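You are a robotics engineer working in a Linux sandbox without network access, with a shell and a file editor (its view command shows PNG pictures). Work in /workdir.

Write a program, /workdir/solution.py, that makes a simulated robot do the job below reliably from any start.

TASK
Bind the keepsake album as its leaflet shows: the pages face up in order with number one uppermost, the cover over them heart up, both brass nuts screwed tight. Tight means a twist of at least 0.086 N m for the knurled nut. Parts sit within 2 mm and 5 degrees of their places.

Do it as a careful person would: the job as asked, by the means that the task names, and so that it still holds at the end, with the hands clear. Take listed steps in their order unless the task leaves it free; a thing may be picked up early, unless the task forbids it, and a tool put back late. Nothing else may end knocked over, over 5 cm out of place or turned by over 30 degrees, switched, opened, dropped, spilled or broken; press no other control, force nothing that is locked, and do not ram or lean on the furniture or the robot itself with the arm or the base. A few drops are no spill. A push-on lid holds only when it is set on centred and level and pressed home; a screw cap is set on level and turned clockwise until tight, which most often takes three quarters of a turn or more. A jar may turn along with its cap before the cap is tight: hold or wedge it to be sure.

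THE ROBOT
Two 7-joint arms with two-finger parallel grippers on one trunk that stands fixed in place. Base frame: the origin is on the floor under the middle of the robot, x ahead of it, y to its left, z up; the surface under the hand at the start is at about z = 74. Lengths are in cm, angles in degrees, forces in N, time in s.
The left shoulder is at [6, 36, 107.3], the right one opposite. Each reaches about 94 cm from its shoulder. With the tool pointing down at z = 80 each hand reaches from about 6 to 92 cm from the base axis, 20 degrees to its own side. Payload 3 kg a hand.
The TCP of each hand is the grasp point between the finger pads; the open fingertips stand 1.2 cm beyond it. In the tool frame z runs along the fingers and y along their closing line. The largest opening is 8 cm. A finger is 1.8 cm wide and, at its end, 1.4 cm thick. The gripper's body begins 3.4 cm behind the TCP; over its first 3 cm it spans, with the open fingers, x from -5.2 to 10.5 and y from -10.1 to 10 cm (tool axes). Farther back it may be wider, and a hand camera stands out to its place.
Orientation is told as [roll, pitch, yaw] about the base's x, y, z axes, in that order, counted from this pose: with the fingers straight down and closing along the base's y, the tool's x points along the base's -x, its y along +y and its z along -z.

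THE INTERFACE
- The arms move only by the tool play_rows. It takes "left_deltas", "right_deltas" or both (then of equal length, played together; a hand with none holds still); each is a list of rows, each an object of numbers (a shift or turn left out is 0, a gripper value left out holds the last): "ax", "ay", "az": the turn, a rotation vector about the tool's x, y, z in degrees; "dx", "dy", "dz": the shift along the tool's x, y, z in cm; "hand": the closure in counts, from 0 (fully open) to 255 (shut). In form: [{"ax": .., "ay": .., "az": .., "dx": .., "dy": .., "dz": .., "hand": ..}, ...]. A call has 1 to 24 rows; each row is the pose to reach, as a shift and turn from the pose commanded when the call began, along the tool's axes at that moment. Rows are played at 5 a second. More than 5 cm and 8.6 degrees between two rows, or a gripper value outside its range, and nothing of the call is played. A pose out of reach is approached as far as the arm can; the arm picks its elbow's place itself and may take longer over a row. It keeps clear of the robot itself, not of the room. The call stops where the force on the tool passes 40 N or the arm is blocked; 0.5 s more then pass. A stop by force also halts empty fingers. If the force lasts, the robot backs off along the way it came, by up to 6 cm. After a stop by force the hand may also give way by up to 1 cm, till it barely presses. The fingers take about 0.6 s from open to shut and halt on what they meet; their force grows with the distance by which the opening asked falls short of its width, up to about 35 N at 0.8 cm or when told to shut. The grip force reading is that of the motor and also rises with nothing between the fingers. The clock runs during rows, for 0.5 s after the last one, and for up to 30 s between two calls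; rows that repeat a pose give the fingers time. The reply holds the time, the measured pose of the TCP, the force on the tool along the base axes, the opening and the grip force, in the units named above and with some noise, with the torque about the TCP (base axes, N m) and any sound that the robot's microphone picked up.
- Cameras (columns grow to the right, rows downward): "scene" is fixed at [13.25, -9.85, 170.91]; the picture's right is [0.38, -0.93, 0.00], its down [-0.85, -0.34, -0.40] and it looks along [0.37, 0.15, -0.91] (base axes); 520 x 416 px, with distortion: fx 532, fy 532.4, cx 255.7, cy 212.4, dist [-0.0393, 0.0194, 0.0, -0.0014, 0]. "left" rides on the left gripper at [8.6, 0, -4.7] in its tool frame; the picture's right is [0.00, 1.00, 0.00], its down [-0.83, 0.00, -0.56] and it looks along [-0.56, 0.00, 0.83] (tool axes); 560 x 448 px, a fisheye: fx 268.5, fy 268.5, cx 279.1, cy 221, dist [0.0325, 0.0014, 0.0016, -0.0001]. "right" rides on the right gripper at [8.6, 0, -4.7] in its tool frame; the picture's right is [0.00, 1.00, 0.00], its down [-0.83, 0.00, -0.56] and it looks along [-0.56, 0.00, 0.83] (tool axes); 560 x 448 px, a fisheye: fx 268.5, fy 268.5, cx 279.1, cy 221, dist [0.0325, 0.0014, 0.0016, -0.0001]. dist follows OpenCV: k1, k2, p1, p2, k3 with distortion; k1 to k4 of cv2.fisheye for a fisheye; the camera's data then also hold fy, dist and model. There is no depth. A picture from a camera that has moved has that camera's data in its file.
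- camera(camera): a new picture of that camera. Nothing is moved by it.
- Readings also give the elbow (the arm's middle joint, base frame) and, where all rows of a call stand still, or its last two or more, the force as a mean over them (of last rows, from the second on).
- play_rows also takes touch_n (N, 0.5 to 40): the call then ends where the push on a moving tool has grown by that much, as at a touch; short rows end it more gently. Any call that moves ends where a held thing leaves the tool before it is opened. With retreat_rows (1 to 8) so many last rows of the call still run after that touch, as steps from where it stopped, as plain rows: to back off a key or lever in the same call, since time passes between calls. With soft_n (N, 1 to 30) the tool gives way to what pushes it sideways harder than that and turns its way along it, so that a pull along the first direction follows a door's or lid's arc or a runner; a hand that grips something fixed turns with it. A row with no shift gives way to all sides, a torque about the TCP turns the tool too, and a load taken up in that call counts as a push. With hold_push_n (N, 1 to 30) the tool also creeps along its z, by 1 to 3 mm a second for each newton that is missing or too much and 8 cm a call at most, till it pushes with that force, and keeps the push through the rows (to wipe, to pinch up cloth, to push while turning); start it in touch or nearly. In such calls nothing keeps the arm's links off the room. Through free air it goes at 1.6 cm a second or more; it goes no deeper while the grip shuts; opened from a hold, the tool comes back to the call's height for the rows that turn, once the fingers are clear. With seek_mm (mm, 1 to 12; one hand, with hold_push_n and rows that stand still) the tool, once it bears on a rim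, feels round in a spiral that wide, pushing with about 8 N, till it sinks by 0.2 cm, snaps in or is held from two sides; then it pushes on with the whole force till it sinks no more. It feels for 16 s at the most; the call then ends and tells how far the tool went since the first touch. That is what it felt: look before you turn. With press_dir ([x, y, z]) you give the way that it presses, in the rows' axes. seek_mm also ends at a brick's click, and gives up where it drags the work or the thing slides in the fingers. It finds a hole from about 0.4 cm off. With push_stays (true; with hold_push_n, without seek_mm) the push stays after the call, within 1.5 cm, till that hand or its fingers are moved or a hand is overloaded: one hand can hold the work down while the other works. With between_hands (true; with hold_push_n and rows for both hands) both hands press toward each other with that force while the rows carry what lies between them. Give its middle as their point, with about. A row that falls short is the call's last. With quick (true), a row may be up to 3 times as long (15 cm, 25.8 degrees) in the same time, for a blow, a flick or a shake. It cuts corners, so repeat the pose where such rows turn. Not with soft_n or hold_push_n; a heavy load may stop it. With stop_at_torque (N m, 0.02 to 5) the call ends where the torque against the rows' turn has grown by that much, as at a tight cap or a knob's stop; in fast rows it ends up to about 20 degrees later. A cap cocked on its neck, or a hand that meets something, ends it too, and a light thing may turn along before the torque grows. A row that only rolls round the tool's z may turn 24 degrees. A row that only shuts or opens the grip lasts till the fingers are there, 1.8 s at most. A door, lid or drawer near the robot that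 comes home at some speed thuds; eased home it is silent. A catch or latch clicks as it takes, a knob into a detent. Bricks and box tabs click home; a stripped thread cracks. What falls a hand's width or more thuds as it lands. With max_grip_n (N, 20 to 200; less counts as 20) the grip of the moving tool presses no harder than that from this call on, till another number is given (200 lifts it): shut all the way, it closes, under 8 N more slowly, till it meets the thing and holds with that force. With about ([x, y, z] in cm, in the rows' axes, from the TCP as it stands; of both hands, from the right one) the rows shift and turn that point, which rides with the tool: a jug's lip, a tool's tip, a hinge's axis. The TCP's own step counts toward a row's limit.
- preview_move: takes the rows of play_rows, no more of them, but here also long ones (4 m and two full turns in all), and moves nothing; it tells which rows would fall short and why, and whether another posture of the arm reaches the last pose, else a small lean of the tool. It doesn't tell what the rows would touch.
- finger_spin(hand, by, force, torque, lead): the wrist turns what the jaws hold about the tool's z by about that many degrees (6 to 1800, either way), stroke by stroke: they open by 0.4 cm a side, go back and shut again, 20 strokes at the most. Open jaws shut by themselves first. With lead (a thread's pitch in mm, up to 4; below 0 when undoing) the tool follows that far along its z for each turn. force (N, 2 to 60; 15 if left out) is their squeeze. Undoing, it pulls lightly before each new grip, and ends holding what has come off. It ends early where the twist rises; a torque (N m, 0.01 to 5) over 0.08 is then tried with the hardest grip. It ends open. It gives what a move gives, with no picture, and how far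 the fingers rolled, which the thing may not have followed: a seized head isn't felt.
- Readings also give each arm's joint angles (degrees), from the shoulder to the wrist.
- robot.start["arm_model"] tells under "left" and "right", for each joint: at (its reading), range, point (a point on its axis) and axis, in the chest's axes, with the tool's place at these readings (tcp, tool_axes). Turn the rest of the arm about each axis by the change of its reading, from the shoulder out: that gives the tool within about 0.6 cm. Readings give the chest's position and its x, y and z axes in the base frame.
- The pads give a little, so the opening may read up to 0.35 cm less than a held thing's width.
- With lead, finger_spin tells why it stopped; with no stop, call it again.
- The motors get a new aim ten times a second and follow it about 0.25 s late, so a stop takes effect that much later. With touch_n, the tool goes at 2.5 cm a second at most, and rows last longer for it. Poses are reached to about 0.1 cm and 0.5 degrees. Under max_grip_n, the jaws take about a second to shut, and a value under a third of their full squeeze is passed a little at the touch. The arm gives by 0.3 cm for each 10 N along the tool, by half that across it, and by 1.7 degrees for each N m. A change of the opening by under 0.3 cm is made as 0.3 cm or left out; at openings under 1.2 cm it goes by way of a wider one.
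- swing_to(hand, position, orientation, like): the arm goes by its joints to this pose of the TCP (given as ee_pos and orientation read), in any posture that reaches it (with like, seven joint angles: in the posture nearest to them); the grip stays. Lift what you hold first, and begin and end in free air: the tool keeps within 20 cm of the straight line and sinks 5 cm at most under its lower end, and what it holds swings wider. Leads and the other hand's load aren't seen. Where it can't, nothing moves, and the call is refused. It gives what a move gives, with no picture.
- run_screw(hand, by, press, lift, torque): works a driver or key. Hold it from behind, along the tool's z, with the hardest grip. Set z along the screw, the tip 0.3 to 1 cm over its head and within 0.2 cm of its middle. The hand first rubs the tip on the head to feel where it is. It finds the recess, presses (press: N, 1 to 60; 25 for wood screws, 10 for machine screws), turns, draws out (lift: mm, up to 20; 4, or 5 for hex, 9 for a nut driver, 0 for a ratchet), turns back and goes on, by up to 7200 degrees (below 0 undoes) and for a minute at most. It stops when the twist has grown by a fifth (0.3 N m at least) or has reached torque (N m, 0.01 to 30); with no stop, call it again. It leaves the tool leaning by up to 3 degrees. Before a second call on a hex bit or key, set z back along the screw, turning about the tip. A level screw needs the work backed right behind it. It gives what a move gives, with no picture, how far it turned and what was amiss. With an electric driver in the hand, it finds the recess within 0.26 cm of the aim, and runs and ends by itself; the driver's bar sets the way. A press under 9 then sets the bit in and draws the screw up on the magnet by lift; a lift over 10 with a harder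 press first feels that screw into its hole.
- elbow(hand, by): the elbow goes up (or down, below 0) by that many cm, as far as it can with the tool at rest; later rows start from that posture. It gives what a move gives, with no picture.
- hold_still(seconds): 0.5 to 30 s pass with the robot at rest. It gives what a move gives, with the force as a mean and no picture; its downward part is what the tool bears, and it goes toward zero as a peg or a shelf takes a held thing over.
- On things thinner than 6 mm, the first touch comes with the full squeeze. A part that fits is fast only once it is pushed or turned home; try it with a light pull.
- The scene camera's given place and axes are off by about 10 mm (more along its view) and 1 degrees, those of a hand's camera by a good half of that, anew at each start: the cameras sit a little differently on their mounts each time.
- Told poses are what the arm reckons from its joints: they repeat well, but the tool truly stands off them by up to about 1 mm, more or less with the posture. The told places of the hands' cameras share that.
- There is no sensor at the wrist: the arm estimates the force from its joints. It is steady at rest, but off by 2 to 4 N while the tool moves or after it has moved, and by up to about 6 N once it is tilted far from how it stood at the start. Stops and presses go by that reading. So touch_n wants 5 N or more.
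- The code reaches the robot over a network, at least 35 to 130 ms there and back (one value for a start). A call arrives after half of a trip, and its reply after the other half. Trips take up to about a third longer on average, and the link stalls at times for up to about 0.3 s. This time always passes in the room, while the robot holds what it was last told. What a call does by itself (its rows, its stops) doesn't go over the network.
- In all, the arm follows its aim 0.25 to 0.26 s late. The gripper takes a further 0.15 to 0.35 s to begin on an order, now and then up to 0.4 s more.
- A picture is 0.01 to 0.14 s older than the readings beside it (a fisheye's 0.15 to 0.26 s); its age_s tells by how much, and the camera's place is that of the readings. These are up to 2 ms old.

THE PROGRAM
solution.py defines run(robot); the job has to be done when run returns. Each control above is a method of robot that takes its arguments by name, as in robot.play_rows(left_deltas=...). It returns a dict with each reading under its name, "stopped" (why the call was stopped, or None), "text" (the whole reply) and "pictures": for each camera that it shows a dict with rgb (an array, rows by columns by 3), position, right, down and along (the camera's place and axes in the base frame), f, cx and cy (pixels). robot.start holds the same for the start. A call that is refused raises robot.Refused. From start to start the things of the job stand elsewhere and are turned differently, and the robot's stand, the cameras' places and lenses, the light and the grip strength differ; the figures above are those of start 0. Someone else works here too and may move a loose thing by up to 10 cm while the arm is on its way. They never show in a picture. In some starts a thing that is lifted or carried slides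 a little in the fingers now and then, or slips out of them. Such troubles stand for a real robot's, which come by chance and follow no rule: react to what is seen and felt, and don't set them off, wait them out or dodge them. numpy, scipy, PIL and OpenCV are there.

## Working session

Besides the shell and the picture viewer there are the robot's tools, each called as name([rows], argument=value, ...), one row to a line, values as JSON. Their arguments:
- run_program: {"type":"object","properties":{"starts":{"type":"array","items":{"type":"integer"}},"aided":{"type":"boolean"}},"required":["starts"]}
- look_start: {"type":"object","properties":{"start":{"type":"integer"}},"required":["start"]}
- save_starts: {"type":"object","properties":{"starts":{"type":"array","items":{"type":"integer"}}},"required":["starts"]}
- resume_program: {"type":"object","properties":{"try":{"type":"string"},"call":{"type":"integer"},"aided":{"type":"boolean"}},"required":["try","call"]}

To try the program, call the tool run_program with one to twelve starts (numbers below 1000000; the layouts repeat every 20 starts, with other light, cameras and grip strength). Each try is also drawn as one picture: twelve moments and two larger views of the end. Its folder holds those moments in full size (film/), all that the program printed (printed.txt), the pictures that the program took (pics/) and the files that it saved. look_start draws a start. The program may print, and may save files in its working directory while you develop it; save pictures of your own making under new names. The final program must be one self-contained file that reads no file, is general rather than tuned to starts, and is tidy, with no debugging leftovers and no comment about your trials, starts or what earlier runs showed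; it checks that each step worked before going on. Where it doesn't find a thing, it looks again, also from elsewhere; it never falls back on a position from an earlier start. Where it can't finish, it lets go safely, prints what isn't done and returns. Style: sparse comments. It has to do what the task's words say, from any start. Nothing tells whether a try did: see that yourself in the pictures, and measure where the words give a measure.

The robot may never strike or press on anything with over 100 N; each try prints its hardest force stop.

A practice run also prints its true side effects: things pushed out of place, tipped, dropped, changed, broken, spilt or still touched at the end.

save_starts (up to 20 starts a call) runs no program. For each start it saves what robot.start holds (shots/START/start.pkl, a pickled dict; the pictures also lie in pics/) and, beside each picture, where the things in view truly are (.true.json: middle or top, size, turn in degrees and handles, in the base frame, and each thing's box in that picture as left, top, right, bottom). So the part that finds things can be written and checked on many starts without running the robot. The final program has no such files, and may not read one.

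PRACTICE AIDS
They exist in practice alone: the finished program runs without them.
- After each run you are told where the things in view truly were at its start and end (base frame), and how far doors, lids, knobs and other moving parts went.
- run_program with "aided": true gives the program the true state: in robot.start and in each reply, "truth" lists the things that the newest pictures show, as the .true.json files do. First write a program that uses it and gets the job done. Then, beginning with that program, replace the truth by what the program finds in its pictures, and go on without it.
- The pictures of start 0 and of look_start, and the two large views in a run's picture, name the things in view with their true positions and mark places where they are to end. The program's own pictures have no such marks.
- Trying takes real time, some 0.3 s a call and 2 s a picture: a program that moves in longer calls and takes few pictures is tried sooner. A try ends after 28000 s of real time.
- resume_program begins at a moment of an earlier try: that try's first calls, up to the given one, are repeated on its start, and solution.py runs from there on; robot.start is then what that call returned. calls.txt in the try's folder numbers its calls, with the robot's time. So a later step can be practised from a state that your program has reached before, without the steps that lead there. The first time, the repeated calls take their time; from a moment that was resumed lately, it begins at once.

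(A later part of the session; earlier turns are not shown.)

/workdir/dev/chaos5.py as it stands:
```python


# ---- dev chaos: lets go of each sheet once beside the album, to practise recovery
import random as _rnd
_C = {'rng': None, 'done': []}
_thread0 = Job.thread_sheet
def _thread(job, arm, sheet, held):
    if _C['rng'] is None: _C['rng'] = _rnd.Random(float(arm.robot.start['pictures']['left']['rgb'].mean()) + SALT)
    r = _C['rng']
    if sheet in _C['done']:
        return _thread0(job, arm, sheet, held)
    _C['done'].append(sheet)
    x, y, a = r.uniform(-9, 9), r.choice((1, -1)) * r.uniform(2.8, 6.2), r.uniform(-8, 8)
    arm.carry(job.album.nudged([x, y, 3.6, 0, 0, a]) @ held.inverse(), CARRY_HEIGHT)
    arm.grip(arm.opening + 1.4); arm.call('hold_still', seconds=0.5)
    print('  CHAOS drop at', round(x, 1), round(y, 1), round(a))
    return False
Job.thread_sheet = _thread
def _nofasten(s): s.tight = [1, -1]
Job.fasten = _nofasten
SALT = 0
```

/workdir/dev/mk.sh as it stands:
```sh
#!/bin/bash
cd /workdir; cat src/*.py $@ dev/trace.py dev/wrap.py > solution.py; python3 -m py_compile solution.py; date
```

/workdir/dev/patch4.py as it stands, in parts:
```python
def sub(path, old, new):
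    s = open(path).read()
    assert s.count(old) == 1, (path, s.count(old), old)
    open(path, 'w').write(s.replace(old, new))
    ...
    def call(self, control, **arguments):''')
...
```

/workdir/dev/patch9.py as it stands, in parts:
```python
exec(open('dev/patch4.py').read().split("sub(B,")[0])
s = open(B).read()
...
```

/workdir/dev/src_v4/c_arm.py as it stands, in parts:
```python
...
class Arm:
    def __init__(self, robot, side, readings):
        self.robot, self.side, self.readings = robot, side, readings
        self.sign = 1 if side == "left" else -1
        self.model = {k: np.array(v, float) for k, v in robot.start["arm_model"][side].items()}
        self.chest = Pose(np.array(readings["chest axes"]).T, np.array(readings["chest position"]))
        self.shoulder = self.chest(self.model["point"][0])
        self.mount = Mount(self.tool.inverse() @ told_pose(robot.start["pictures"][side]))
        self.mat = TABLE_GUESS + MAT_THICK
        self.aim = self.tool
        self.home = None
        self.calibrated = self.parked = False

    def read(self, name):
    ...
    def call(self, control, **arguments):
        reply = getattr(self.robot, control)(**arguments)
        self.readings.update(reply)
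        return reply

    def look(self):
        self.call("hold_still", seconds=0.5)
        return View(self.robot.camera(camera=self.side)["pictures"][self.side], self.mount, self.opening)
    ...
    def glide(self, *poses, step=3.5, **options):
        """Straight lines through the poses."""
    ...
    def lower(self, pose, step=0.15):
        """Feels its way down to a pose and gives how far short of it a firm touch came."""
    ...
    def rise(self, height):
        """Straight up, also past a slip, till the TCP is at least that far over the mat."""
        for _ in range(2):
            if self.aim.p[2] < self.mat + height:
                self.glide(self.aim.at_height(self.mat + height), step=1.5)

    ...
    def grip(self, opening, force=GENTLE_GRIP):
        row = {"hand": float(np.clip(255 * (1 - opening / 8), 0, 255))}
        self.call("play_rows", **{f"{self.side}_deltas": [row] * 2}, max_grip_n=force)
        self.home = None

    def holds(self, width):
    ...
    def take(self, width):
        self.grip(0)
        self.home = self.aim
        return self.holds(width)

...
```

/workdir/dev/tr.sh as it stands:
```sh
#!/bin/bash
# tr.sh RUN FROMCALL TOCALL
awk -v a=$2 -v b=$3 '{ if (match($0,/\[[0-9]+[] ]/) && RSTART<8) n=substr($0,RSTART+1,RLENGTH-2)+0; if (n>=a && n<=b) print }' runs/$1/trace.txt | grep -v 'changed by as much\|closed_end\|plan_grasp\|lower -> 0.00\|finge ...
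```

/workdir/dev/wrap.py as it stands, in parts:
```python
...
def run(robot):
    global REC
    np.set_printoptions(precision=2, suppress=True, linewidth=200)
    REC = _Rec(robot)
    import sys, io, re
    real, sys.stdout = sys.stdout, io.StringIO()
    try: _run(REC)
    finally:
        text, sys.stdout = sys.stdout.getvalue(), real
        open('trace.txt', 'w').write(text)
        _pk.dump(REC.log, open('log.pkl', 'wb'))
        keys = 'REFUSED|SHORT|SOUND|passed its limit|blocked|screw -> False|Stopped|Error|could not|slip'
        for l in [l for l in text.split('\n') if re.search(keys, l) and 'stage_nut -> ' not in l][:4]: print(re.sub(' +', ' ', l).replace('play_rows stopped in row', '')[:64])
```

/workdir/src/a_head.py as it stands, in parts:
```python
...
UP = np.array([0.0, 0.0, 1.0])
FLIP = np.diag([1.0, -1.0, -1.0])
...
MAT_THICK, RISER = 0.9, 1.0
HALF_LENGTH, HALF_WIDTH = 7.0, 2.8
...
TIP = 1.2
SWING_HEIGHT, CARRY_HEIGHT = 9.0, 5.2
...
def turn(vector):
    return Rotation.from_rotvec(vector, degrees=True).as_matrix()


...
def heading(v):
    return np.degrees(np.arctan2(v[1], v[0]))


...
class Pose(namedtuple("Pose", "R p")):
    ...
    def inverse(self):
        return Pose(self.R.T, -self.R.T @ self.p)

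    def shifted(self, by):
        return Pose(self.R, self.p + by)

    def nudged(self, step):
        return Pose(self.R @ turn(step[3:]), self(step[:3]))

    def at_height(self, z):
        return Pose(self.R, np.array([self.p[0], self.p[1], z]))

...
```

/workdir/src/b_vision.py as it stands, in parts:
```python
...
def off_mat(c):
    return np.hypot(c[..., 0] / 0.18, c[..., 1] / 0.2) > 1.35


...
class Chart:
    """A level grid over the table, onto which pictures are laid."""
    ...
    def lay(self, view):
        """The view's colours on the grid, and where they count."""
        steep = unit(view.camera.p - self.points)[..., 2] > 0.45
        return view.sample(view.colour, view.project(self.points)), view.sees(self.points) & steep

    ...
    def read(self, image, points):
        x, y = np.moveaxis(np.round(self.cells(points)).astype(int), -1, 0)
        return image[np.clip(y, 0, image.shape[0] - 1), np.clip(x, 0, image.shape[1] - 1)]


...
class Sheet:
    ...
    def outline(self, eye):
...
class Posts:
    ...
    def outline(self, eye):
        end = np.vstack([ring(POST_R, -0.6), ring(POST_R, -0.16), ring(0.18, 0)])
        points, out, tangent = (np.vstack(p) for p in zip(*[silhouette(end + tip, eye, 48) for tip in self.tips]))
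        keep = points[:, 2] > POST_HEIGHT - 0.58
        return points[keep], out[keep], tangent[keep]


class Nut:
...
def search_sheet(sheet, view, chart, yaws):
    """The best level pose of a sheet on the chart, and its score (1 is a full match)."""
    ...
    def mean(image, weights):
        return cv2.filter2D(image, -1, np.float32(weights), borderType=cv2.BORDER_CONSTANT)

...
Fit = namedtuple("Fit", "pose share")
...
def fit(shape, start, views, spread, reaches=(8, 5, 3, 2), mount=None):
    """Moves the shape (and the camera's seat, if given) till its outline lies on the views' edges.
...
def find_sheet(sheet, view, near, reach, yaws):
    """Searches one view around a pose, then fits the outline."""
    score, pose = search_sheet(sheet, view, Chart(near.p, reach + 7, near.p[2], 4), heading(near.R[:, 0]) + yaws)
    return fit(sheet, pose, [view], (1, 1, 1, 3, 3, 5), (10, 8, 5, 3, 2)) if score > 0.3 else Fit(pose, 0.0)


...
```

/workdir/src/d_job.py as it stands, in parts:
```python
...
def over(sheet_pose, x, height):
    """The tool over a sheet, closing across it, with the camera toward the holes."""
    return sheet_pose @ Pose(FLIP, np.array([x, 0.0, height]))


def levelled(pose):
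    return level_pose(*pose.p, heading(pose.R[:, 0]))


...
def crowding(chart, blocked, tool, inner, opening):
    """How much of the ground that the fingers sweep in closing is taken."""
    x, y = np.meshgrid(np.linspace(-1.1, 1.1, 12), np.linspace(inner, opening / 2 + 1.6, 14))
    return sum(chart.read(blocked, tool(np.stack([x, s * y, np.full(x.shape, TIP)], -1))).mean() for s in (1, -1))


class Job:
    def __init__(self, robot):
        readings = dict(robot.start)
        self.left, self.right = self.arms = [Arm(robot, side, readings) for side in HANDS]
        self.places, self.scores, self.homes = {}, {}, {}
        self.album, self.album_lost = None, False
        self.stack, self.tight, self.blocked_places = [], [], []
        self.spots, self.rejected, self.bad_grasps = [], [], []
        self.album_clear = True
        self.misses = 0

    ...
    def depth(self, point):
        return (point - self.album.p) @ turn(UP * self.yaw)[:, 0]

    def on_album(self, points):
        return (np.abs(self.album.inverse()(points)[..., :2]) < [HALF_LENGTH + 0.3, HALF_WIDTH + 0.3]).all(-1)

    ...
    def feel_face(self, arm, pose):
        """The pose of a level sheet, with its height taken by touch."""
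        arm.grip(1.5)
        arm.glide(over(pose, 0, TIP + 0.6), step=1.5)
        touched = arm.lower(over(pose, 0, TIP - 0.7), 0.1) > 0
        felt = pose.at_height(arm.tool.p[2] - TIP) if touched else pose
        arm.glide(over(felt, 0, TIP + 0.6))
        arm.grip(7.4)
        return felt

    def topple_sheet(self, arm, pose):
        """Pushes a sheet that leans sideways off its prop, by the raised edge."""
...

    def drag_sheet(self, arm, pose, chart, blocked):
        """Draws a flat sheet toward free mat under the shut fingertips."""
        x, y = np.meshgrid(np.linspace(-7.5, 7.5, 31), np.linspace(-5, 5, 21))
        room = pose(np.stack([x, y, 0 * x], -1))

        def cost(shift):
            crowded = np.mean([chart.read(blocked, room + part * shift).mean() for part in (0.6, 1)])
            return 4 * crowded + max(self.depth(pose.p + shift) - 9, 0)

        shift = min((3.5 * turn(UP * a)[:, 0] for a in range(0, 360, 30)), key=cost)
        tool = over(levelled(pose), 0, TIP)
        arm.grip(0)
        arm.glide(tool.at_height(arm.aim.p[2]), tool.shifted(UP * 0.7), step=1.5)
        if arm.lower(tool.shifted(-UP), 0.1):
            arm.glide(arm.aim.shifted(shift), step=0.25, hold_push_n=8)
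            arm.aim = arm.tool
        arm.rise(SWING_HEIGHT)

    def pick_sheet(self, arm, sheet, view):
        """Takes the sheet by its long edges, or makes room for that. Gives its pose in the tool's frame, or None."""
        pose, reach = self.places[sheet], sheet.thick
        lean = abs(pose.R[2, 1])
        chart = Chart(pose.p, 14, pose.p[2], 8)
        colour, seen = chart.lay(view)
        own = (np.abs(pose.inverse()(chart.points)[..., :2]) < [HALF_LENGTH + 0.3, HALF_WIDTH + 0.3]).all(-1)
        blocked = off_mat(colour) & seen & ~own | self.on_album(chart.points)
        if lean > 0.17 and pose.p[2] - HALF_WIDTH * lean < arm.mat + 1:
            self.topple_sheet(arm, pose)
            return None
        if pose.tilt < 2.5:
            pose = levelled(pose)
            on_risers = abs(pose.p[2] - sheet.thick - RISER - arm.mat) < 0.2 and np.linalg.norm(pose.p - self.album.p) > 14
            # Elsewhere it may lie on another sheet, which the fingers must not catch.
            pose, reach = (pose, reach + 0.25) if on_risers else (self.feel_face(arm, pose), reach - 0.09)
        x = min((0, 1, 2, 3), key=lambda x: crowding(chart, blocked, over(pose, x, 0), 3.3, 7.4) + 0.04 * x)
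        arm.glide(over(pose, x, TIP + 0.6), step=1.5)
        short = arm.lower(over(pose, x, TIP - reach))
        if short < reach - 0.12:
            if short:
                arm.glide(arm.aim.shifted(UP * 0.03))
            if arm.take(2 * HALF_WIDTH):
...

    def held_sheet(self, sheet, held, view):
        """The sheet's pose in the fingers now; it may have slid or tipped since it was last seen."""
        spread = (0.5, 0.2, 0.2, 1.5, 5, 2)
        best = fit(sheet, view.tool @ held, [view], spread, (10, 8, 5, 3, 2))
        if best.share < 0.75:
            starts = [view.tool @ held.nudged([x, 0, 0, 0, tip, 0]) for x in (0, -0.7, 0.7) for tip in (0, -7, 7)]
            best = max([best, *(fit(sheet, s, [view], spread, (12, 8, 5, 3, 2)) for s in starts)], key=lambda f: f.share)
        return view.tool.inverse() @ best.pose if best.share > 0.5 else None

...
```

```bash
cd /workdir && cat > /tmp/p.py <<'E'
exec(open('dev/patch4.py').read().split("sub(B,")[0])
s=open(D).read()
a=s.index("    def drag_sheet("); b=s.index("    def held_sheet(")
s=s[:a]+'''    def drag_sheet(self, arm, pose, chart, blocked):
        """Draws a sheet toward free mat under the shut fingertips. It follows them only part of the way."""
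        flat = levelled(pose)
        x, y = np.meshgrid(np.linspace(-7.5, 7.5, 31), np.linspace(-5, 5, 21))
        room = flat(np.stack([x, y, 0 * x], -1))

        def cost(shift):
            there = flat.shifted(0.7 * shift)
            crowded = 4 * chart.read(blocked, room + shift).mean() + freest_grasp(chart, blocked, there)[0]
            return crowded + max(self.depth(there.p) - 8.5, 0)

        shift = min((length * turn(UP * a)[:, 0] for length, a in product((3.5, 2), range(0, 360, 30))), key=cost)
        tool = over(flat, 0, TIP)
        arm.grip(0)
        arm.glide(tool.at_height(arm.aim.p[2]), tool.shifted(UP * 0.7), step=1.5)
        if arm.lower(tool.shifted(-UP), 0.1):
            arm.glide(arm.aim.shifted(shift), step=0.25, hold_push_n=8)
            arm.aim = arm.tool
        arm.rise(SWING_HEIGHT)

    def pick_sheet(self, arm, sheet, view):
        """Takes the sheet by its long edges, or makes room for that. Gives its pose in the tool's frame, or None."""
        pose, reach = self.places[sheet], sheet.thick
        lean = abs(pose.R[2, 1])
        if lean > 0.17 and pose.p[2] - HALF_WIDTH * lean < arm.mat + 1:
            self.topple_sheet(arm, pose)
            return None
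        chart = Chart(pose.p, 14, pose.p[2], 8)
        colour, seen = chart.lay(view)
        own = (np.abs(pose.inverse()(chart.points)[..., :2]) < [HALF_LENGTH + 0.3, HALF_WIDTH + 0.3]).all(-1)
        blocked = off_mat(colour) & seen & ~own | self.on_album(chart.points)
        if pose.tilt < 2.5:
            pose = levelled(pose)
            on_risers = abs(pose.p[2] - sheet.thick - RISER - arm.mat) < 0.2 and np.linalg.norm(pose.p - self.album.p) > 14
            # Elsewhere it may lie on another sheet, which the fingers must not catch.
            pose, reach = (pose, reach + 0.25) if on_risers else (self.feel_face(arm, pose), reach - 0.09)
        _, x, opening = freest_grasp(chart, blocked, pose)
        arm.grip(opening)
        arm.glide(over(pose, x, TIP + 0.6), step=1.5)
        short = arm.lower(over(pose, x, TIP - reach))
        if short < reach - 0.12:
            if short:
                arm.glide(arm.aim.shifted(UP * 0.03))
            if arm.take(2 * HALF_WIDTH):
                held = Pose(FLIP, (arm.tool.inverse() @ pose).p * [1, 0, 1])
                arm.home = self.homes.setdefault(sheet, pose) @ held.inverse()
                return held
            arm.grip(opening)
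        arm.rise(CARRY_HEIGHT + 1)
        blocked_before = any(np.linalg.norm(place - pose.p) < 5 for place in self.blocked_places)
        self.blocked_places.append(pose.p)
        if blocked_before and not self.on_album(pose.p):
            if lean > 0.17:
                self.topple_sheet(arm, pose)
            else:
                self.drag_sheet(arm, pose, chart, blocked)
        return None

'''+s[b:]
open(D,'w').write(s)
sub(D,'''

class Job:''','''

def freest_grasp(chart, blocked, pose):
    """The crowding, the place along a sheet and the opening of the best grasp across it."""
    return min((crowding(chart, blocked, over(pose, x, 0), 3.3, opening) + 0.04 * x + (7.4 - opening) / 15, x, opening)
               for x, opening in product((0, 1, 2, 3), (7.4, 6.4)))


class Job:''')
sub(D,'''        arm.glide(over(felt, 0, TIP + 0.6))
        arm.grip(7.4)
''','''        arm.glide(over(felt, 0, TIP + 0.6))
''')
sub(B,'''    """Searches one view around a pose, then fits the outline."""
    score, pose = search_sheet(sheet, view, Chart(near.p, reach + 7, near.p[2], 4), heading(near.R[:, 0]) + yaws)
    return fit(sheet, pose, [view], (1, 1, 1, 3, 3, 5), (10, 8, 5, 3, 2)) if score > 0.3 else Fit(pose, 0.0)
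''','''    """Searches one view around a pose, then fits the outline: level at first, then leaning either way."""
    score, pose = search_sheet(sheet, view, Chart(near.p, reach + 7, near.p[2], 4), heading(near.R[:, 0]) + yaws)
    if score < 0.3:
        return Fit(pose, 0.0)
    best = fit(sheet, pose, [view], (1, 1, 1, 3, 3, 5), (10, 8, 5, 3, 2))
    for roll, pitch in ((30, 0), (-30, 0), (0, 15), (0, -15)):
        if best.share < 0.6:
            leaning = fit(sheet, pose.nudged([0, 0, 0.7, roll, pitch, 0]), [view], (1, 1, 1, 8, 8, 5), (14, 10, 8, 5, 3, 2))
            best = leaning if leaning.share > 0.6 else best
    return best
''')
E
python3 /tmp/p.py; dev/mk.sh dev/chaos5.py
```

```text
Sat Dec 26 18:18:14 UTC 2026
```

run_program(starts=[252,254,250,259,243,245], aided=true)

```text
start 252: the program ran to its end; ended at 849 s after 593 calls; force stops 1, the hardest at 40 N; side effects: none; picture: runs/020_start252/film.png
truly, at the start (base frame, cm): page four middle [57.7, -25.6, 76.1], turned -90.0 degrees; page three middle [47.7, 24.4, 76.1], turned -90.0 degrees; page two middle [57.7, 24.4, 76.1], turned -90.0 degrees; page one middle [47.7, -25.6, 76.1], turned -90.0 degrees; front cover middle [37.7, 24.4, 76.1], turned -90.0 degrees; knurled nut middle [41.1, -1.6, 75.5], turned 141.0 degrees; knurled nut middle [64.4, -26.4, 74.6], turned -88.0 degrees; keepsake album leaflet middle [77.6, -3.3, 87.3], turned -92.0 degrees; back cover with posts middle [50.2, -0.6, 76.3], turned -90.0 degrees; keepsake album project board middle [46.2, -0.6, 74.9], turned -90.0 degrees; cardboard base middle [71.7, 48.9, 74.5], turned 70.0 degrees
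truly, at the end (base frame, cm): page four middle [49.9, -0.6, 75.6], turned -92.0 degrees; page three middle [49.9, -0.6, 75.9], turned -92.0 degrees; page two middle [50.0, -0.6, 76.2], turned -92.0 degrees; page one middle [50.4, -0.6, 76.6], turned -88.0 degrees; front cover middle [44.3, -3.8, 75.7], turned -92.0 degrees; knurled nut middle [40.7, -1.6, 75.5], turned 145.0 degrees; knurled nut middle [64.4, -26.4, 74.6], turned -88.0 degrees
 [367] STOP  13 (right hand): the force on the tool passed its l
Stopped: the cover could not be put on the posts face up. Not do

start 254: the program ran to its end; ended at 540 s after 368 calls; force stops 4, the hardest at 40 N; side effects: none; picture: runs/020_start254/film.png
truly, at the start (base frame, cm): page four middle [57.7, -35.6, 76.1], turned -90.0 degrees; page three middle [47.7, 14.4, 76.1], turned -90.0 degrees; page two middle [57.7, 14.4, 76.1], turned -90.0 degrees; page one middle [47.7, -35.6, 76.1], turned -90.0 degrees; front cover middle [37.7, 14.4, 76.1], turned -90.0 degrees; knurled nut middle [37.4, -16.9, 75.5], turned 130.0 degrees; knurled nut middle [48.1, -25.8, 75.5], turned 137.0 degrees; back cover with posts middle [50.2, -10.6, 76.3], turned -90.0 degrees; keepsake album project board middle [46.2, -10.6, 74.9], turned -90.0 degrees; keepsake album leaflet middle [75.8, -10.3, 87.3], turned -92.0 degrees; cardboard base middle [56.5, 37.7, 74.5], turned 78.0 degrees
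truly, at the end (base frame, cm): page four middle [50.2, -10.7, 76.0], turned -90.0 degrees; page three middle [49.4, 14.4, 75.1], turned -88.0 degrees; page two middle [54.5, 14.7, 76.1], turned -90.0 degrees; page one middle [46.1, -35.5, 76.1], turned -88.0 degrees; front cover middle [34.8, 14.3, 76.1], turned -89.0 degrees; knurled nut middle [35.2, -17.0, 75.5], turned 131.0 degrees; knurled nut middle [46.1, -25.7, 75.5], turned 139.0 degrees
 [139] STOP  4 (left hand): the force on the tool passed its lim
 [159] STOP  7 (left hand): the force on the tool passed its lim
 [177] STOP  1 (left hand): the force on the tool passed its lim
 [252] STOP  1 (left hand): the force on the tool passed its lim

start 250: the program ran to its end; ended at 755 s after 530 calls; force stops 1, the hardest at 40 N; side effects: none; picture: runs/020_start250/film.png
truly, at the start (base frame, cm): page four middle [62.7, -25.6, 76.1], turned -90.0 degrees; page three middle [52.7, 24.4, 76.1], turned -90.0 degrees; page two middle [62.7, 24.4, 76.1], turned -90.0 degrees; page one middle [52.7, -25.6, 76.1], turned -90.0 degrees; front cover middle [42.7, 24.4, 76.1], turned -90.0 degrees; knurled nut middle [40.5, 3.2, 75.5], turned -115.0 degrees; knurled nut middle [38.5, -27.1, 75.5], turned -23.0 degrees; back cover with posts middle [55.2, -0.6, 76.3], turned -90.0 degrees; keepsake album project board middle [51.2, -0.6, 74.9], turned -90.0 degrees; keepsake album leaflet middle [82.8, -9.5, 87.3], turned -87.0 degrees; cardboard base middle [72.3, 47.9, 74.5], turned 72.0 degrees
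truly, at the end (base frame, cm): page four middle [54.9, -0.3, 75.6], turned -90.0 degrees; page three middle [54.9, -0.3, 75.9], turned -90.0 degrees; page two middle [54.9, -0.3, 76.2], turned -90.0 degrees; page one middle [54.9, -0.3, 76.6], turned -90.0 degrees; front cover middle [54.9, -0.3, 76.9], turned -90.0 degrees; knurled nut middle [40.3, 3.3, 75.5], turned -115.0 degrees; knurled nut middle [38.4, -27.0, 75.5], turned -22.0 degrees
 [438] STOP  5 (left hand): the force on the tool passed its lim

start 259: the program ran to its end; ended at 747 s after 517 calls; force stops 0; side effects: none; picture: runs/020_start259/film.png
truly, at the start (base frame, cm): page four middle [57.7, -20.6, 76.1], turned -90.0 degrees; page three middle [47.7, 29.4, 76.1], turned -90.0 degrees; page two middle [57.7, 29.4, 76.1], turned -90.0 degrees; page one middle [47.7, -20.6, 76.1], turned -90.0 degrees; front cover middle [37.7, 29.4, 76.1], turned -90.0 degrees; knurled nut middle [33.6, -22.5, 75.5], turned -170.0 degrees; knurled nut middle [48.8, -6.4, 75.5], turned 174.0 degrees; keepsake album leaflet middle [78.2, 2.3, 87.3], turned -92.0 degrees; back cover with posts middle [50.2, 4.4, 76.3], turned -90.0 degrees; keepsake album project board middle [46.2, 4.4, 74.9], turned -90.0 degrees; cardboard base middle [70.5, 53.7, 74.5], turned 96.0 degrees
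truly, at the end (base frame, cm): page four middle [50.4, 4.5, 75.6], turned -88.0 degrees; page three middle [49.9, 4.5, 75.9], turned -92.0 degrees; page two middle [50.1, 4.4, 76.2], turned -90.0 degrees; page one middle [50.1, 4.4, 76.6], turned -90.0 degrees; front cover middle [44.5, 4.6, 75.7], turned -90.0 degrees; knurled nut middle [33.6, -22.5, 75.5], turned -170.0 degrees; knurled nut middle [48.8, -6.4, 75.5], turned 174.0 degrees
Stopped: the cover could not be put on the posts face up. Not do

start 243: the program ran to its end; ended at 597 s after 426 calls; force stops 0; side effects: none; picture: runs/020_start243/film.png
truly, at the start (base frame, cm): page four middle [62.7, -30.6, 76.1], turned -90.0 degrees; page three middle [52.7, 19.4, 76.1], turned -90.0 degrees; page two middle [62.7, 19.4, 76.1], turned -90.0 degrees; page one middle [52.7, -30.6, 76.1], turned -90.0 degrees; front cover middle [42.7, 19.4, 76.1], turned -90.0 degrees; knurled nut middle [41.3, -7.2, 75.5], turned -17.0 degrees; knurled nut middle [36.1, -36.0, 75.5], turned 135.0 degrees; back cover with posts middle [55.2, -5.6, 76.3], turned -90.0 degrees; keepsake album project board middle [51.2, -5.6, 74.9], turned -90.0 degrees; keepsake album leaflet middle [82.2, -10.3, 87.3], turned -87.0 degrees
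truly, at the end (base frame, cm): page four middle [55.3, -5.5, 75.6], turned -90.0 degrees; page three middle [55.3, -5.5, 75.9], turned -90.0 degrees; page two middle [55.3, -5.5, 76.2], turned -90.0 degrees; page one middle [55.3, -5.5, 76.6], turned -90.0 degrees; front cover middle [55.3, -5.5, 76.9], turned -90.0 degrees; knurled nut middle [41.3, -7.2, 75.5], turned -17.0 degrees; knurled nut middle [36.1, -36.0, 75.5], turned 135.0 degrees

start 245: the program ran to its end; ended at 585 s after 424 calls; force stops 1, the hardest at 40 N; side effects: none; picture: runs/020_start245/film.png
truly, at the start (base frame, cm): page four middle [57.7, -30.6, 76.1], turned -90.0 degrees; page three middle [47.7, 19.4, 76.1], turned -90.0 degrees; page two middle [57.7, 19.4, 76.1], turned -90.0 degrees; page one middle [47.7, -30.6, 76.1], turned -90.0 degrees; front cover middle [37.7, 19.4, 76.1], turned -90.0 degrees; knurled nut middle [38.7, -12.6, 75.5], turned -30.0 degrees; knurled nut middle [30.8, -11.7, 75.5], turned -74.0 degrees; keepsake album leaflet middle [75.7, 0.3, 87.3], turned -90.0 degrees; cardboard base middle [52.4, 42.8, 74.5], turned 103.0 degrees; back cover with posts middle [50.2, -5.6, 76.3], turned -90.0 degrees; keepsake album project board middle [46.2, -5.6, 74.9], turned -90.0 degrees
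truly, at the end (base frame, cm): page four middle [50.2, -5.5, 75.6], turned -90.0 degrees; page three middle [50.2, -5.5, 75.9], turned -90.0 degrees; page two middle [50.2, -5.5, 76.2], turned -90.0 degrees; page one middle [50.2, -5.5, 76.6], turned -90.0 degrees; front cover middle [50.2, -5.5, 76.9], turned -90.0 degrees; knurled nut middle [38.7, -12.6, 75.5], turned -30.0 degrees; knurled nut middle [30.9, -11.7, 75.5], turned -74.0 degrees
 [293] STOP  12 (right hand): the force on the tool passed its l
```

```bash
cd /workdir && show(){ grep 'CHAOS\|pick_sheet\|thread_sheet\|> topple\|> drag\|passed its\|left the tool\|locate_sheet -> None\|> reseat\|> find_alb' runs/$1/trace.txt | sed 's/  */ /g; s/d nut.*//; s/posts\[.*//; s/<[^>]*>//; s/_sheet//; s/play_rows stopped in//' | cut -c1-90; }; echo 254; show 020_start254 | tail -n +4; echo 252; show 020_start252 | sed -n '/\[3[2-9][0-9]/,$p' | head -50; echo 259;  show 020_start259 | grep -A14 'pick ->  cover'
```

```text
254
 CHAOS drop at -3.6 -4.9 -7
 [54] thread -> False four[55.1, -14.2, 75.4] y-97.0 t5
 [65] pick ->  four[55.1, -14.2, 75.4] y-97.0 t5
 [77] thread -> True four[50.2, -10.6, 75.6] y-90.0 t0
 [114] pick ->  three[47.7, 14.4, 76.1] y-90.0 t0
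 CHAOS drop at 4.6 -4.4 -4
 [118] thread -> False three[54.8, -6.0, 76.4] y-94.0 t29
 [125 t163] > topple [left ]
 [130] pick -> None three[56.1, -6.0, 75.3] y-89.0 t5
 [139] STOP  row 4 (left hand): the force on the tool passed its limit at 40 N (the readin
 [143] pick -> None three[56.3, -6.0, 75.3] y-89.0 t5
 [154 t210] > drag [left  C A]
 [159] STOP  row 7 (left hand): the force on the tool passed its limit at 40 N (the readin
 [160] pick -> None three[56.9, -5.4, 75.1] y-90.0 t0
 [177] STOP  row 1 (left hand): the force on the tool passed its limit at 40 N (the readin
 [177] pick ->  three[56.9, -5.4, 75.1] y-90.0 t0
 [183] thread -> False three[56.9, -5.4, 75.1] y-90.0 t0
 [192] locate -> None three[56.9, -5.4, 75.1] y-90.0 t0
 [229 t327] > drag [left  C A]
 [235] pick -> None three[55.7, -4.5, 75.1] y-89.0 t0
 [252] STOP  row 1 (left hand): the force on the tool passed its limit at 40 N (the readin
 [252] pick ->  three[55.8, -4.6, 75.1] y-89.0 t0
 [258] thread -> False three[55.8, -4.6, 75.1] y-89.0 t0
 [267] locate -> None three[55.8, -4.6, 75.1] y-89.0 t0
 [290 t421] > drag [left  C A]
 [296] pick -> None three[54.9, -2.6, 75.1] y-88.0 t0
 [311] pick ->  three[54.9, -2.7, 75.1] y-88.0 t0
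 [329] thread -> False three[50.1, -12.6, 78.6] y-90.0 t0
 [334 t483] > find_album [left]
 [342 t495] > reseat [left ]
 [362 t524] > topple [left ]
 [367] pick -> None three[49.4, 14.4, 75.1] y-88.0 t0
252
 [326] pick -> None e one[55.8, -6.0, 75.7] y-90.0 t12
 [333 t456] > topple [right ]
 [340] pick -> None e one[55.8, -6.0, 75.3] y-90.0 t5
 [351] pick -> None e one[55.8, -6.0, 75.3] y-90.0 t5
 [362 t494] > drag [right  C A]
 [367] STOP  row 13 (right hand): the force on the tool passed its limit at 40 N (the read
 [368] pick -> None e one[56.9, -7.7, 75.1] y-90.0 t0
 [385 t531] > drag [right  C A]
 [391] pick -> None e one[57.1, -9.7, 75.1] y-90.0 t0
 [406] pick ->  e one[57.1, -9.7, 75.1] y-90.0 t0
 [418] thread -> True e one[50.2, -0.5, 76.6] y-90.0 t0
 [434] pick ->  cover[37.8, 24.4, 76.1] y-90.0 t1 
 CHAOS drop at -3.5 5.2 -6
 [438] thread -> False cover[44.6, -3.9, 76.0] y-92.0 t19 
 [445 t613] > topple [left ]
 [452] pick -> None cover[44.4, -3.8, 75.9] y-92.0 t16 
 [459 t635] > topple [left ]
 [466] pick -> None cover[44.3, -3.8, 75.9] y-92.0 t16 
 [473 t656] > topple [left ]
 [480] pick -> None cover[44.3, -3.8, 75.7] y-92.0 t12 
 [487 t678] > topple [left ]
 [494] pick -> None cover[44.3, -3.8, 75.7] y-92.0 t12 
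 [501 t700] > topple [left ]
 [508] pick -> None cover[44.3, -3.8, 75.7] y-92.0 t12 
 [515 t722] > topple [left ]
 [522] pick -> None cover[44.3, -3.8, 75.7] y-92.0 t12 
 [529 t744] > topple [left ]
 [536] pick -> None cover[44.3, -3.8, 75.7] y-92.0 t12 
 [543 t766] > topple [left ]
 [550] pick -> None cover[44.3, -3.8, 75.7] y-92.0 t12 
 [557 t788] > topple [left ]
 [564] pick -> None cover[44.3, -3.8, 75.7] y-92.0 t12 
 [571 t809] > topple [left ]
 [578] pick -> None cover[44.3, -3.8, 75.7] y-92.0 t12 
 [585 t831] > topple [left ]
 [592] pick -> None cover[44.3, -3.8, 75.7] y-92.0 t12 
259
 [358] pick ->  cover[37.7, 29.4, 76.1] y-90.0 t0 
 CHAOS drop at 0.6 4.7 7
 [362] thread -> False cover[44.9, 4.7, 76.1] y-90.0 t20 
 [369 t501] > topple [left ]
 [376] pick -> None cover[44.6, 4.7, 75.7] y-90.0 t12 
 [383 t524] > topple [left ]
 [390] pick -> None cover[44.6, 4.7, 75.7] y-90.0 t12 
 [397 t546] > topple [left ]
 [404] pick -> None cover[44.6, 4.7, 75.7] y-90.0 t12 
 [411 t569] > topple [left ]
 [418] pick -> None cover[44.6, 4.7, 75.7] y-90.0 t12 
 [425 t592] > topple [left ]
 [432] pick -> None cover[44.6, 4.7, 75.7] y-90.0 t12 
 [439 t615] > topple [left ]
 [446] pick -> None cover[44.6, 4.7, 75.7] y-90.0 t12 
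```

```bash
cd /workdir && grep -h 'passed its' runs/020_start25[024]/trace.txt runs/020_start245/trace.txt | cut -c1-420; dev/tr.sh 020_start254 130 192 170; dev/tr.sh 020_start245 286 295 170; dev/tr.sh 020_start250 430 440 170
```

```text
  [438] STOP play_rows stopped in row 5 (left hand): the force on the tool passed its limit at 40 N (the readings are from after the stop); the commanded pose is now the mea
  [367] STOP play_rows stopped in row 13 (right hand): the force on the tool passed its limit at 40 N (the readings are from after the stop); the commanded pose is now the m
  [139] STOP play_rows stopped in row 4 (left hand): the force on the tool passed its limit at 40 N (the readings are from after the stop); the commanded pose is now the mea
  [159] STOP play_rows stopped in row 7 (left hand): the force on the tool passed its limit at 40 N (the readings are from after the stop); the commanded pose is now the mea
  [177] STOP play_rows stopped in row 1 (left hand): the force on the tool passed its limit at 40 N (the readings are from after the stop); the commanded pose is now the mea
  [252] STOP play_rows stopped in row 1 (left hand): the force on the tool passed its limit at 40 N (the readings are from after the stop); the commanded pose is now the mea
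  [293] STOP play_rows stopped in row 12 (right hand): the force on the tool passed its limit at 40 N (the readings are from after the stop); the commanded pose is now the m
 [130] topple_sheet -> None N[37.4, -16.9, 75.5] y130.0 t0 N[48.1, -25.8, 75.5] y137.0 t0
 [130] pick_sheet -> None three[56.1, -6.0, 75.3] y-89.0 t5
 [137] locate_sheet -> V three[56.1, -6.0, 75.3] y-89.0 t5
 [137] is_seated -> False three[56.1, -6.0, 75.3] y-89.0 t5
 [139] STOP play_rows stopped in row 4 (left hand): the force on the tool passed its limit at 40 N (the readings are from after the stop); the commanded pose is now the m
 [143] pick_sheet -> None three[56.3, -6.0, 75.3] y-89.0 t5
 [150] locate_sheet -> V three[56.3, -6.0, 75.3] y-89.0 t5
 [150] is_seated -> False three[56.3, -6.0, 75.3] y-89.0 t5
 [153] lower -> 2.33 
 [154 t210] > drag_sheet [left <[56.29 -6.03 75.51] r[ 3.8 3.7 90.9]> C A]
 [158] lower -> 1.06 
 [159] STOP play_rows stopped in row 7 (left hand): the force on the tool passed its limit at 40 N (the readings are from after the stop); the commanded pose is now the m
 [160] drag_sheet -> None N[37.4, -16.9, 75.5] y130.0 t0 N[48.1, -25.8, 75.5] y137.0 t0
 [160] pick_sheet -> None three[56.9, -5.4, 75.1] y-90.0 t0
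 [167] locate_sheet -> V three[56.9, -5.4, 75.1] y-90.0 t0
 [167] is_seated -> False three[56.9, -5.4, 75.1] y-90.0 t0
 [167 t231] > feel_face [left <[56.9 -5.39 75.28] r[ 0. 0. 89.6]>]
 [171] lower -> 0.68 
 [172] feel_face -> <[56.9 -5.39 75.26] r[ 0. 0. 89.6]> N[37.4, -16.9, 75.5] y130.0 t0 N[48.1, -25.8, 75.5] y137.0 t0
 [177] STOP play_rows stopped in row 1 (left hand): the force on the tool passed its limit at 40 N (the readings are from after the stop); the commanded pose is now the m
 [177] pick_sheet -> <[-3.02 0. 1.25] rf[0. 0. 0.]> three[56.9, -5.4, 75.1] y-90.0 t0
 fit held_sheet Fit(<[ 50.29 -12.86 79.12] r[ 0.3 -0.4 88.8]> 0.00)
 [183] held_sheet -> None three[56.9, -5.4, 75.1] y-90.0 t0
 [183] thread_sheet -> False three[56.9, -5.4, 75.1] y-90.0 t0
 [188] put_back -> None 
 [192] locate_sheet -> None three[56.9, -5.4, 75.1] y-90.0 t0
 [192 t270] > look_for [page three]
 [287] lower -> 1.03 
 [288 t385] > drag_sheet [right <[ 55.84 -13.09 75.4 ] r[ 3.5 3.5 89.7]> C A]
 [292] lower -> 1.15 
 [293] STOP play_rows stopped in row 12 (right hand): the force on the tool passed its limit at 40 N (the readings are from after the stop); the commanded pose is now the
 [294] drag_sheet -> None N[38.7, -12.6, 75.5] y-30.0 t0 N[30.8, -11.7, 75.5] y-74.0 t0
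 [294] pick_sheet -> None e one[56.9, -14.6, 75.1] y-90.0 t0
 [432] lower -> 1.20 
 [433 t613] > drag_sheet [left <[62.15 4.9 75.38] r[ 0. 0. 89.7]> C A]
 [437] lower -> 0.99 
 [438] STOP play_rows stopped in row 5 (left hand): the force on the tool passed its limit at 40 N (the readings are from after the stop); the commanded pose is now the m
 [439] drag_sheet -> None N[40.4, 3.3, 75.5] y-115.0 t0 N[38.5, -27.0, 75.5] y-23.0 t0
 [439] pick_sheet -> None cover[62.1, 5.2, 75.1] y-90.0 t0 posts[55.0, -0.5, 76.5] y-89.0 t4
```

View /workdir/runs/020_start254/film.png

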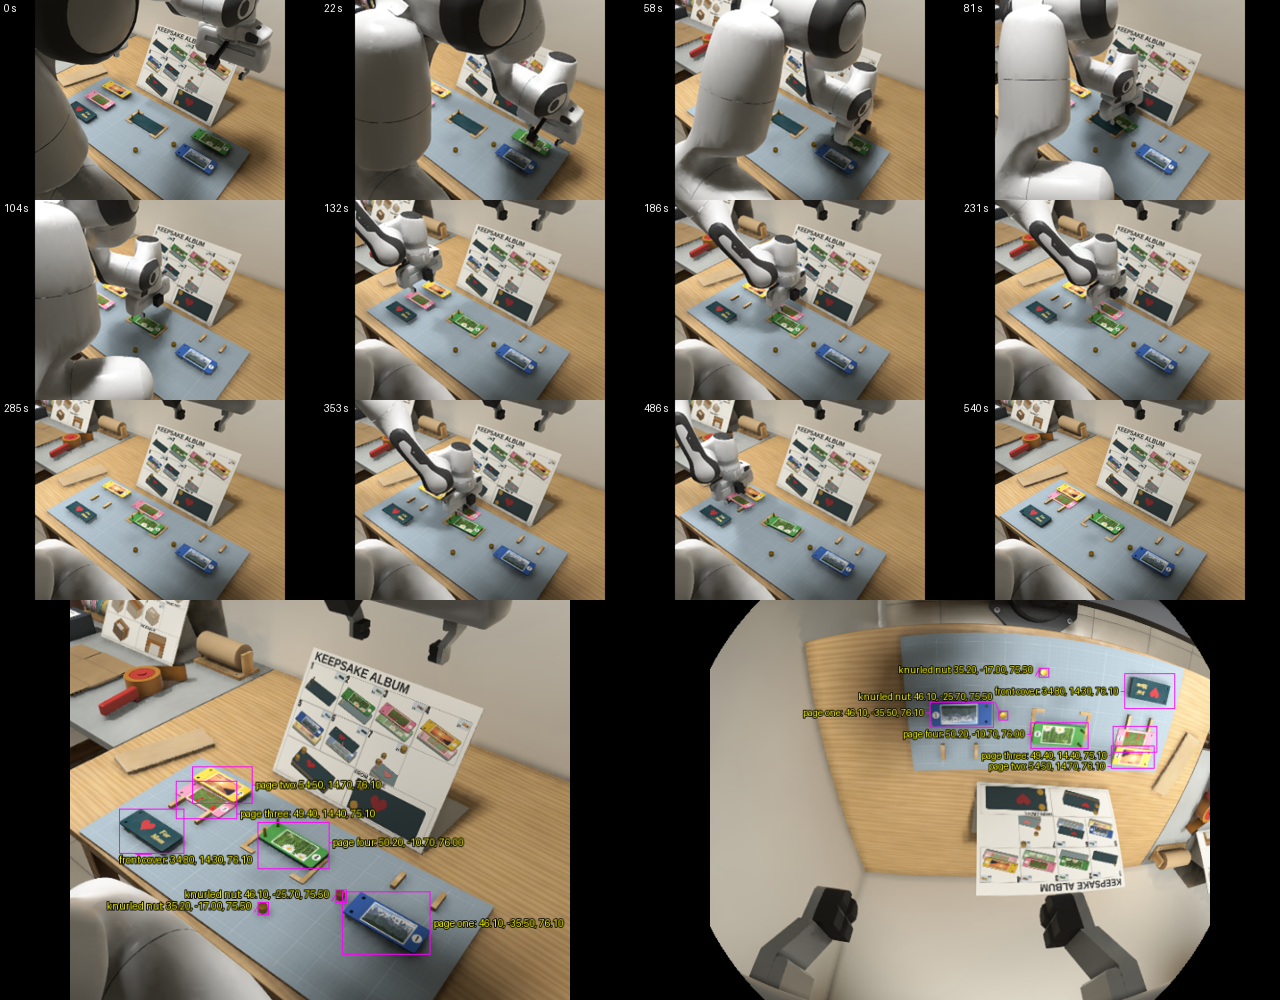

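```bash
cd /workdir && cat > /tmp/p.py <<'E'
exec(open('dev/patch4.py').read().split("sub(B,")[0])
s=open(D).read()
a=s.index("    def pick_sheet("); b=s.index("    def held_sheet(")
s=s[:a]+'''    def grasp_sheet(self, arm, sheet, chart, blocked):
        """Takes the sheet by its long edges. Gives its pose in the tool's frame, or None."""
        pose, reach = self.places[sheet], sheet.thick
        if pose.tilt < 2.5:
            pose = levelled(pose)
            on_risers = abs(pose.p[2] - sheet.thick - RISER - arm.mat) < 0.2 and np.linalg.norm(pose.p - self.album.p) > 14
            # Elsewhere it may lie on another sheet, which the fingers must not catch.
            pose, reach = (pose, reach + 0.25) if on_risers else (self.feel_face(arm, pose), reach - 0.09)
        _, x, opening = freest_grasp(chart, blocked, pose)
        arm.grip(opening)
        arrived = arm.glide(over(pose, x, TIP + 0.6), step=1.5)
        short = arm.lower(over(pose, x, TIP - reach)) if arrived else reach
        if short < reach - 0.12:
            if short:
                arm.glide(arm.aim.shifted(UP * 0.03))
            if arm.take(2 * HALF_WIDTH):
                held = Pose(FLIP, (arm.tool.inverse() @ pose).p * [1, 0, 1])
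                arm.home = self.homes.setdefault(sheet, pose) @ held.inverse()
                return held
            arm.grip(opening)
        arm.rise(CARRY_HEIGHT + 1)
        return None

    def pick_sheet(self, arm, sheet, view):
        """Grasps the sheet, or else brings it into a better place for the next attempt."""
        pose = self.places[sheet]
        chart = Chart(pose.p, 14, pose.p[2], 8)
        colour, seen = chart.lay(view)
        own = (np.abs(pose.inverse()(chart.points)[..., :2]) < [HALF_LENGTH + 0.3, HALF_WIDTH + 0.3]).all(-1)
        blocked = off_mat(colour) & seen & ~own | self.on_album(chart.points)
        lean = abs(pose.R[2, 1])
        propped = lean > 0.17 and pose.p[2] - HALF_WIDTH * lean < arm.mat + 1
        held = None if propped else self.grasp_sheet(arm, sheet, chart, blocked)
        if held is None:
            moved = min((np.linalg.norm(place - pose.p) for place in self.blocked_places), default=np.inf)
            self.blocked_places.append(pose.p)
            if propped and (moved > 0.5 or lean > 0.35):
                self.topple_sheet(arm, pose)
            elif moved < 5 and not self.on_album(pose.p):
                self.drag_sheet(arm, pose, chart, blocked)
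        return held

'''+s[b:]
open(D,'w').write(s)
sub(D,'''            there = flat.shifted(0.7 * shift)
            crowded = 4 * chart.read(blocked, room + shift).mean() + freest_grasp(chart, blocked, there)[0]
            return crowded + max(self.depth(there.p) - 8.5, 0)
''','''            crowded = 4 * chart.read(blocked, room + shift).mean() + freest_grasp(chart, blocked, flat.shifted(0.7 * shift))[0]
            near_leaflet = max(self.depth(flat.p + shift) - 5.5, 0)
            return crowded + near_leaflet
''')
sub(C,'''        self.readings.update(reply)
        return reply
''','''        self.readings.update(reply)
        if reply["stopped"]:
            self.aim = self.tool
        return reply
''')
sub(C,'''        self.call("play_rows", **{f"{self.side}_deltas": [row] * 2}, max_grip_n=force)
        self.home = None
''','''        self.home = None
        return not self.call("play_rows", **{f"{self.side}_deltas": [row] * 2}, max_grip_n=force)["stopped"]
''')
sub(C,'''        self.grip(0)
        self.home = self.aim
''','''        if self.grip(0):
            self.home = self.aim
''')
E
python3 /tmp/p.py; grep -h 'STOP' runs/01[5789]*/trace.txt runs/020*/trace.txt | sed 's/.*STOP //; s/row [0-9]*//; s/(left hand)\|(right hand)//' | cut -c1-90 | sort | uniq -c; dev/mk.sh dev/chaos5.py
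```

```text
     45 finger_spin the twist at the wrist rose to the torque asked for
    532 play_rows stopped in  : the force on the tool changed by as much as was asked; the command
     15 play_rows stopped in  : the force on the tool passed its limit at 40 N (the readings are f
     24 play_rows stopped in  : the held thing left the tool; the commanded pose is now the measur
      1 swing_to stopped : the held thing left the tool; the commanded pose is now the measured on
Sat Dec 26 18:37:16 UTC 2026
```

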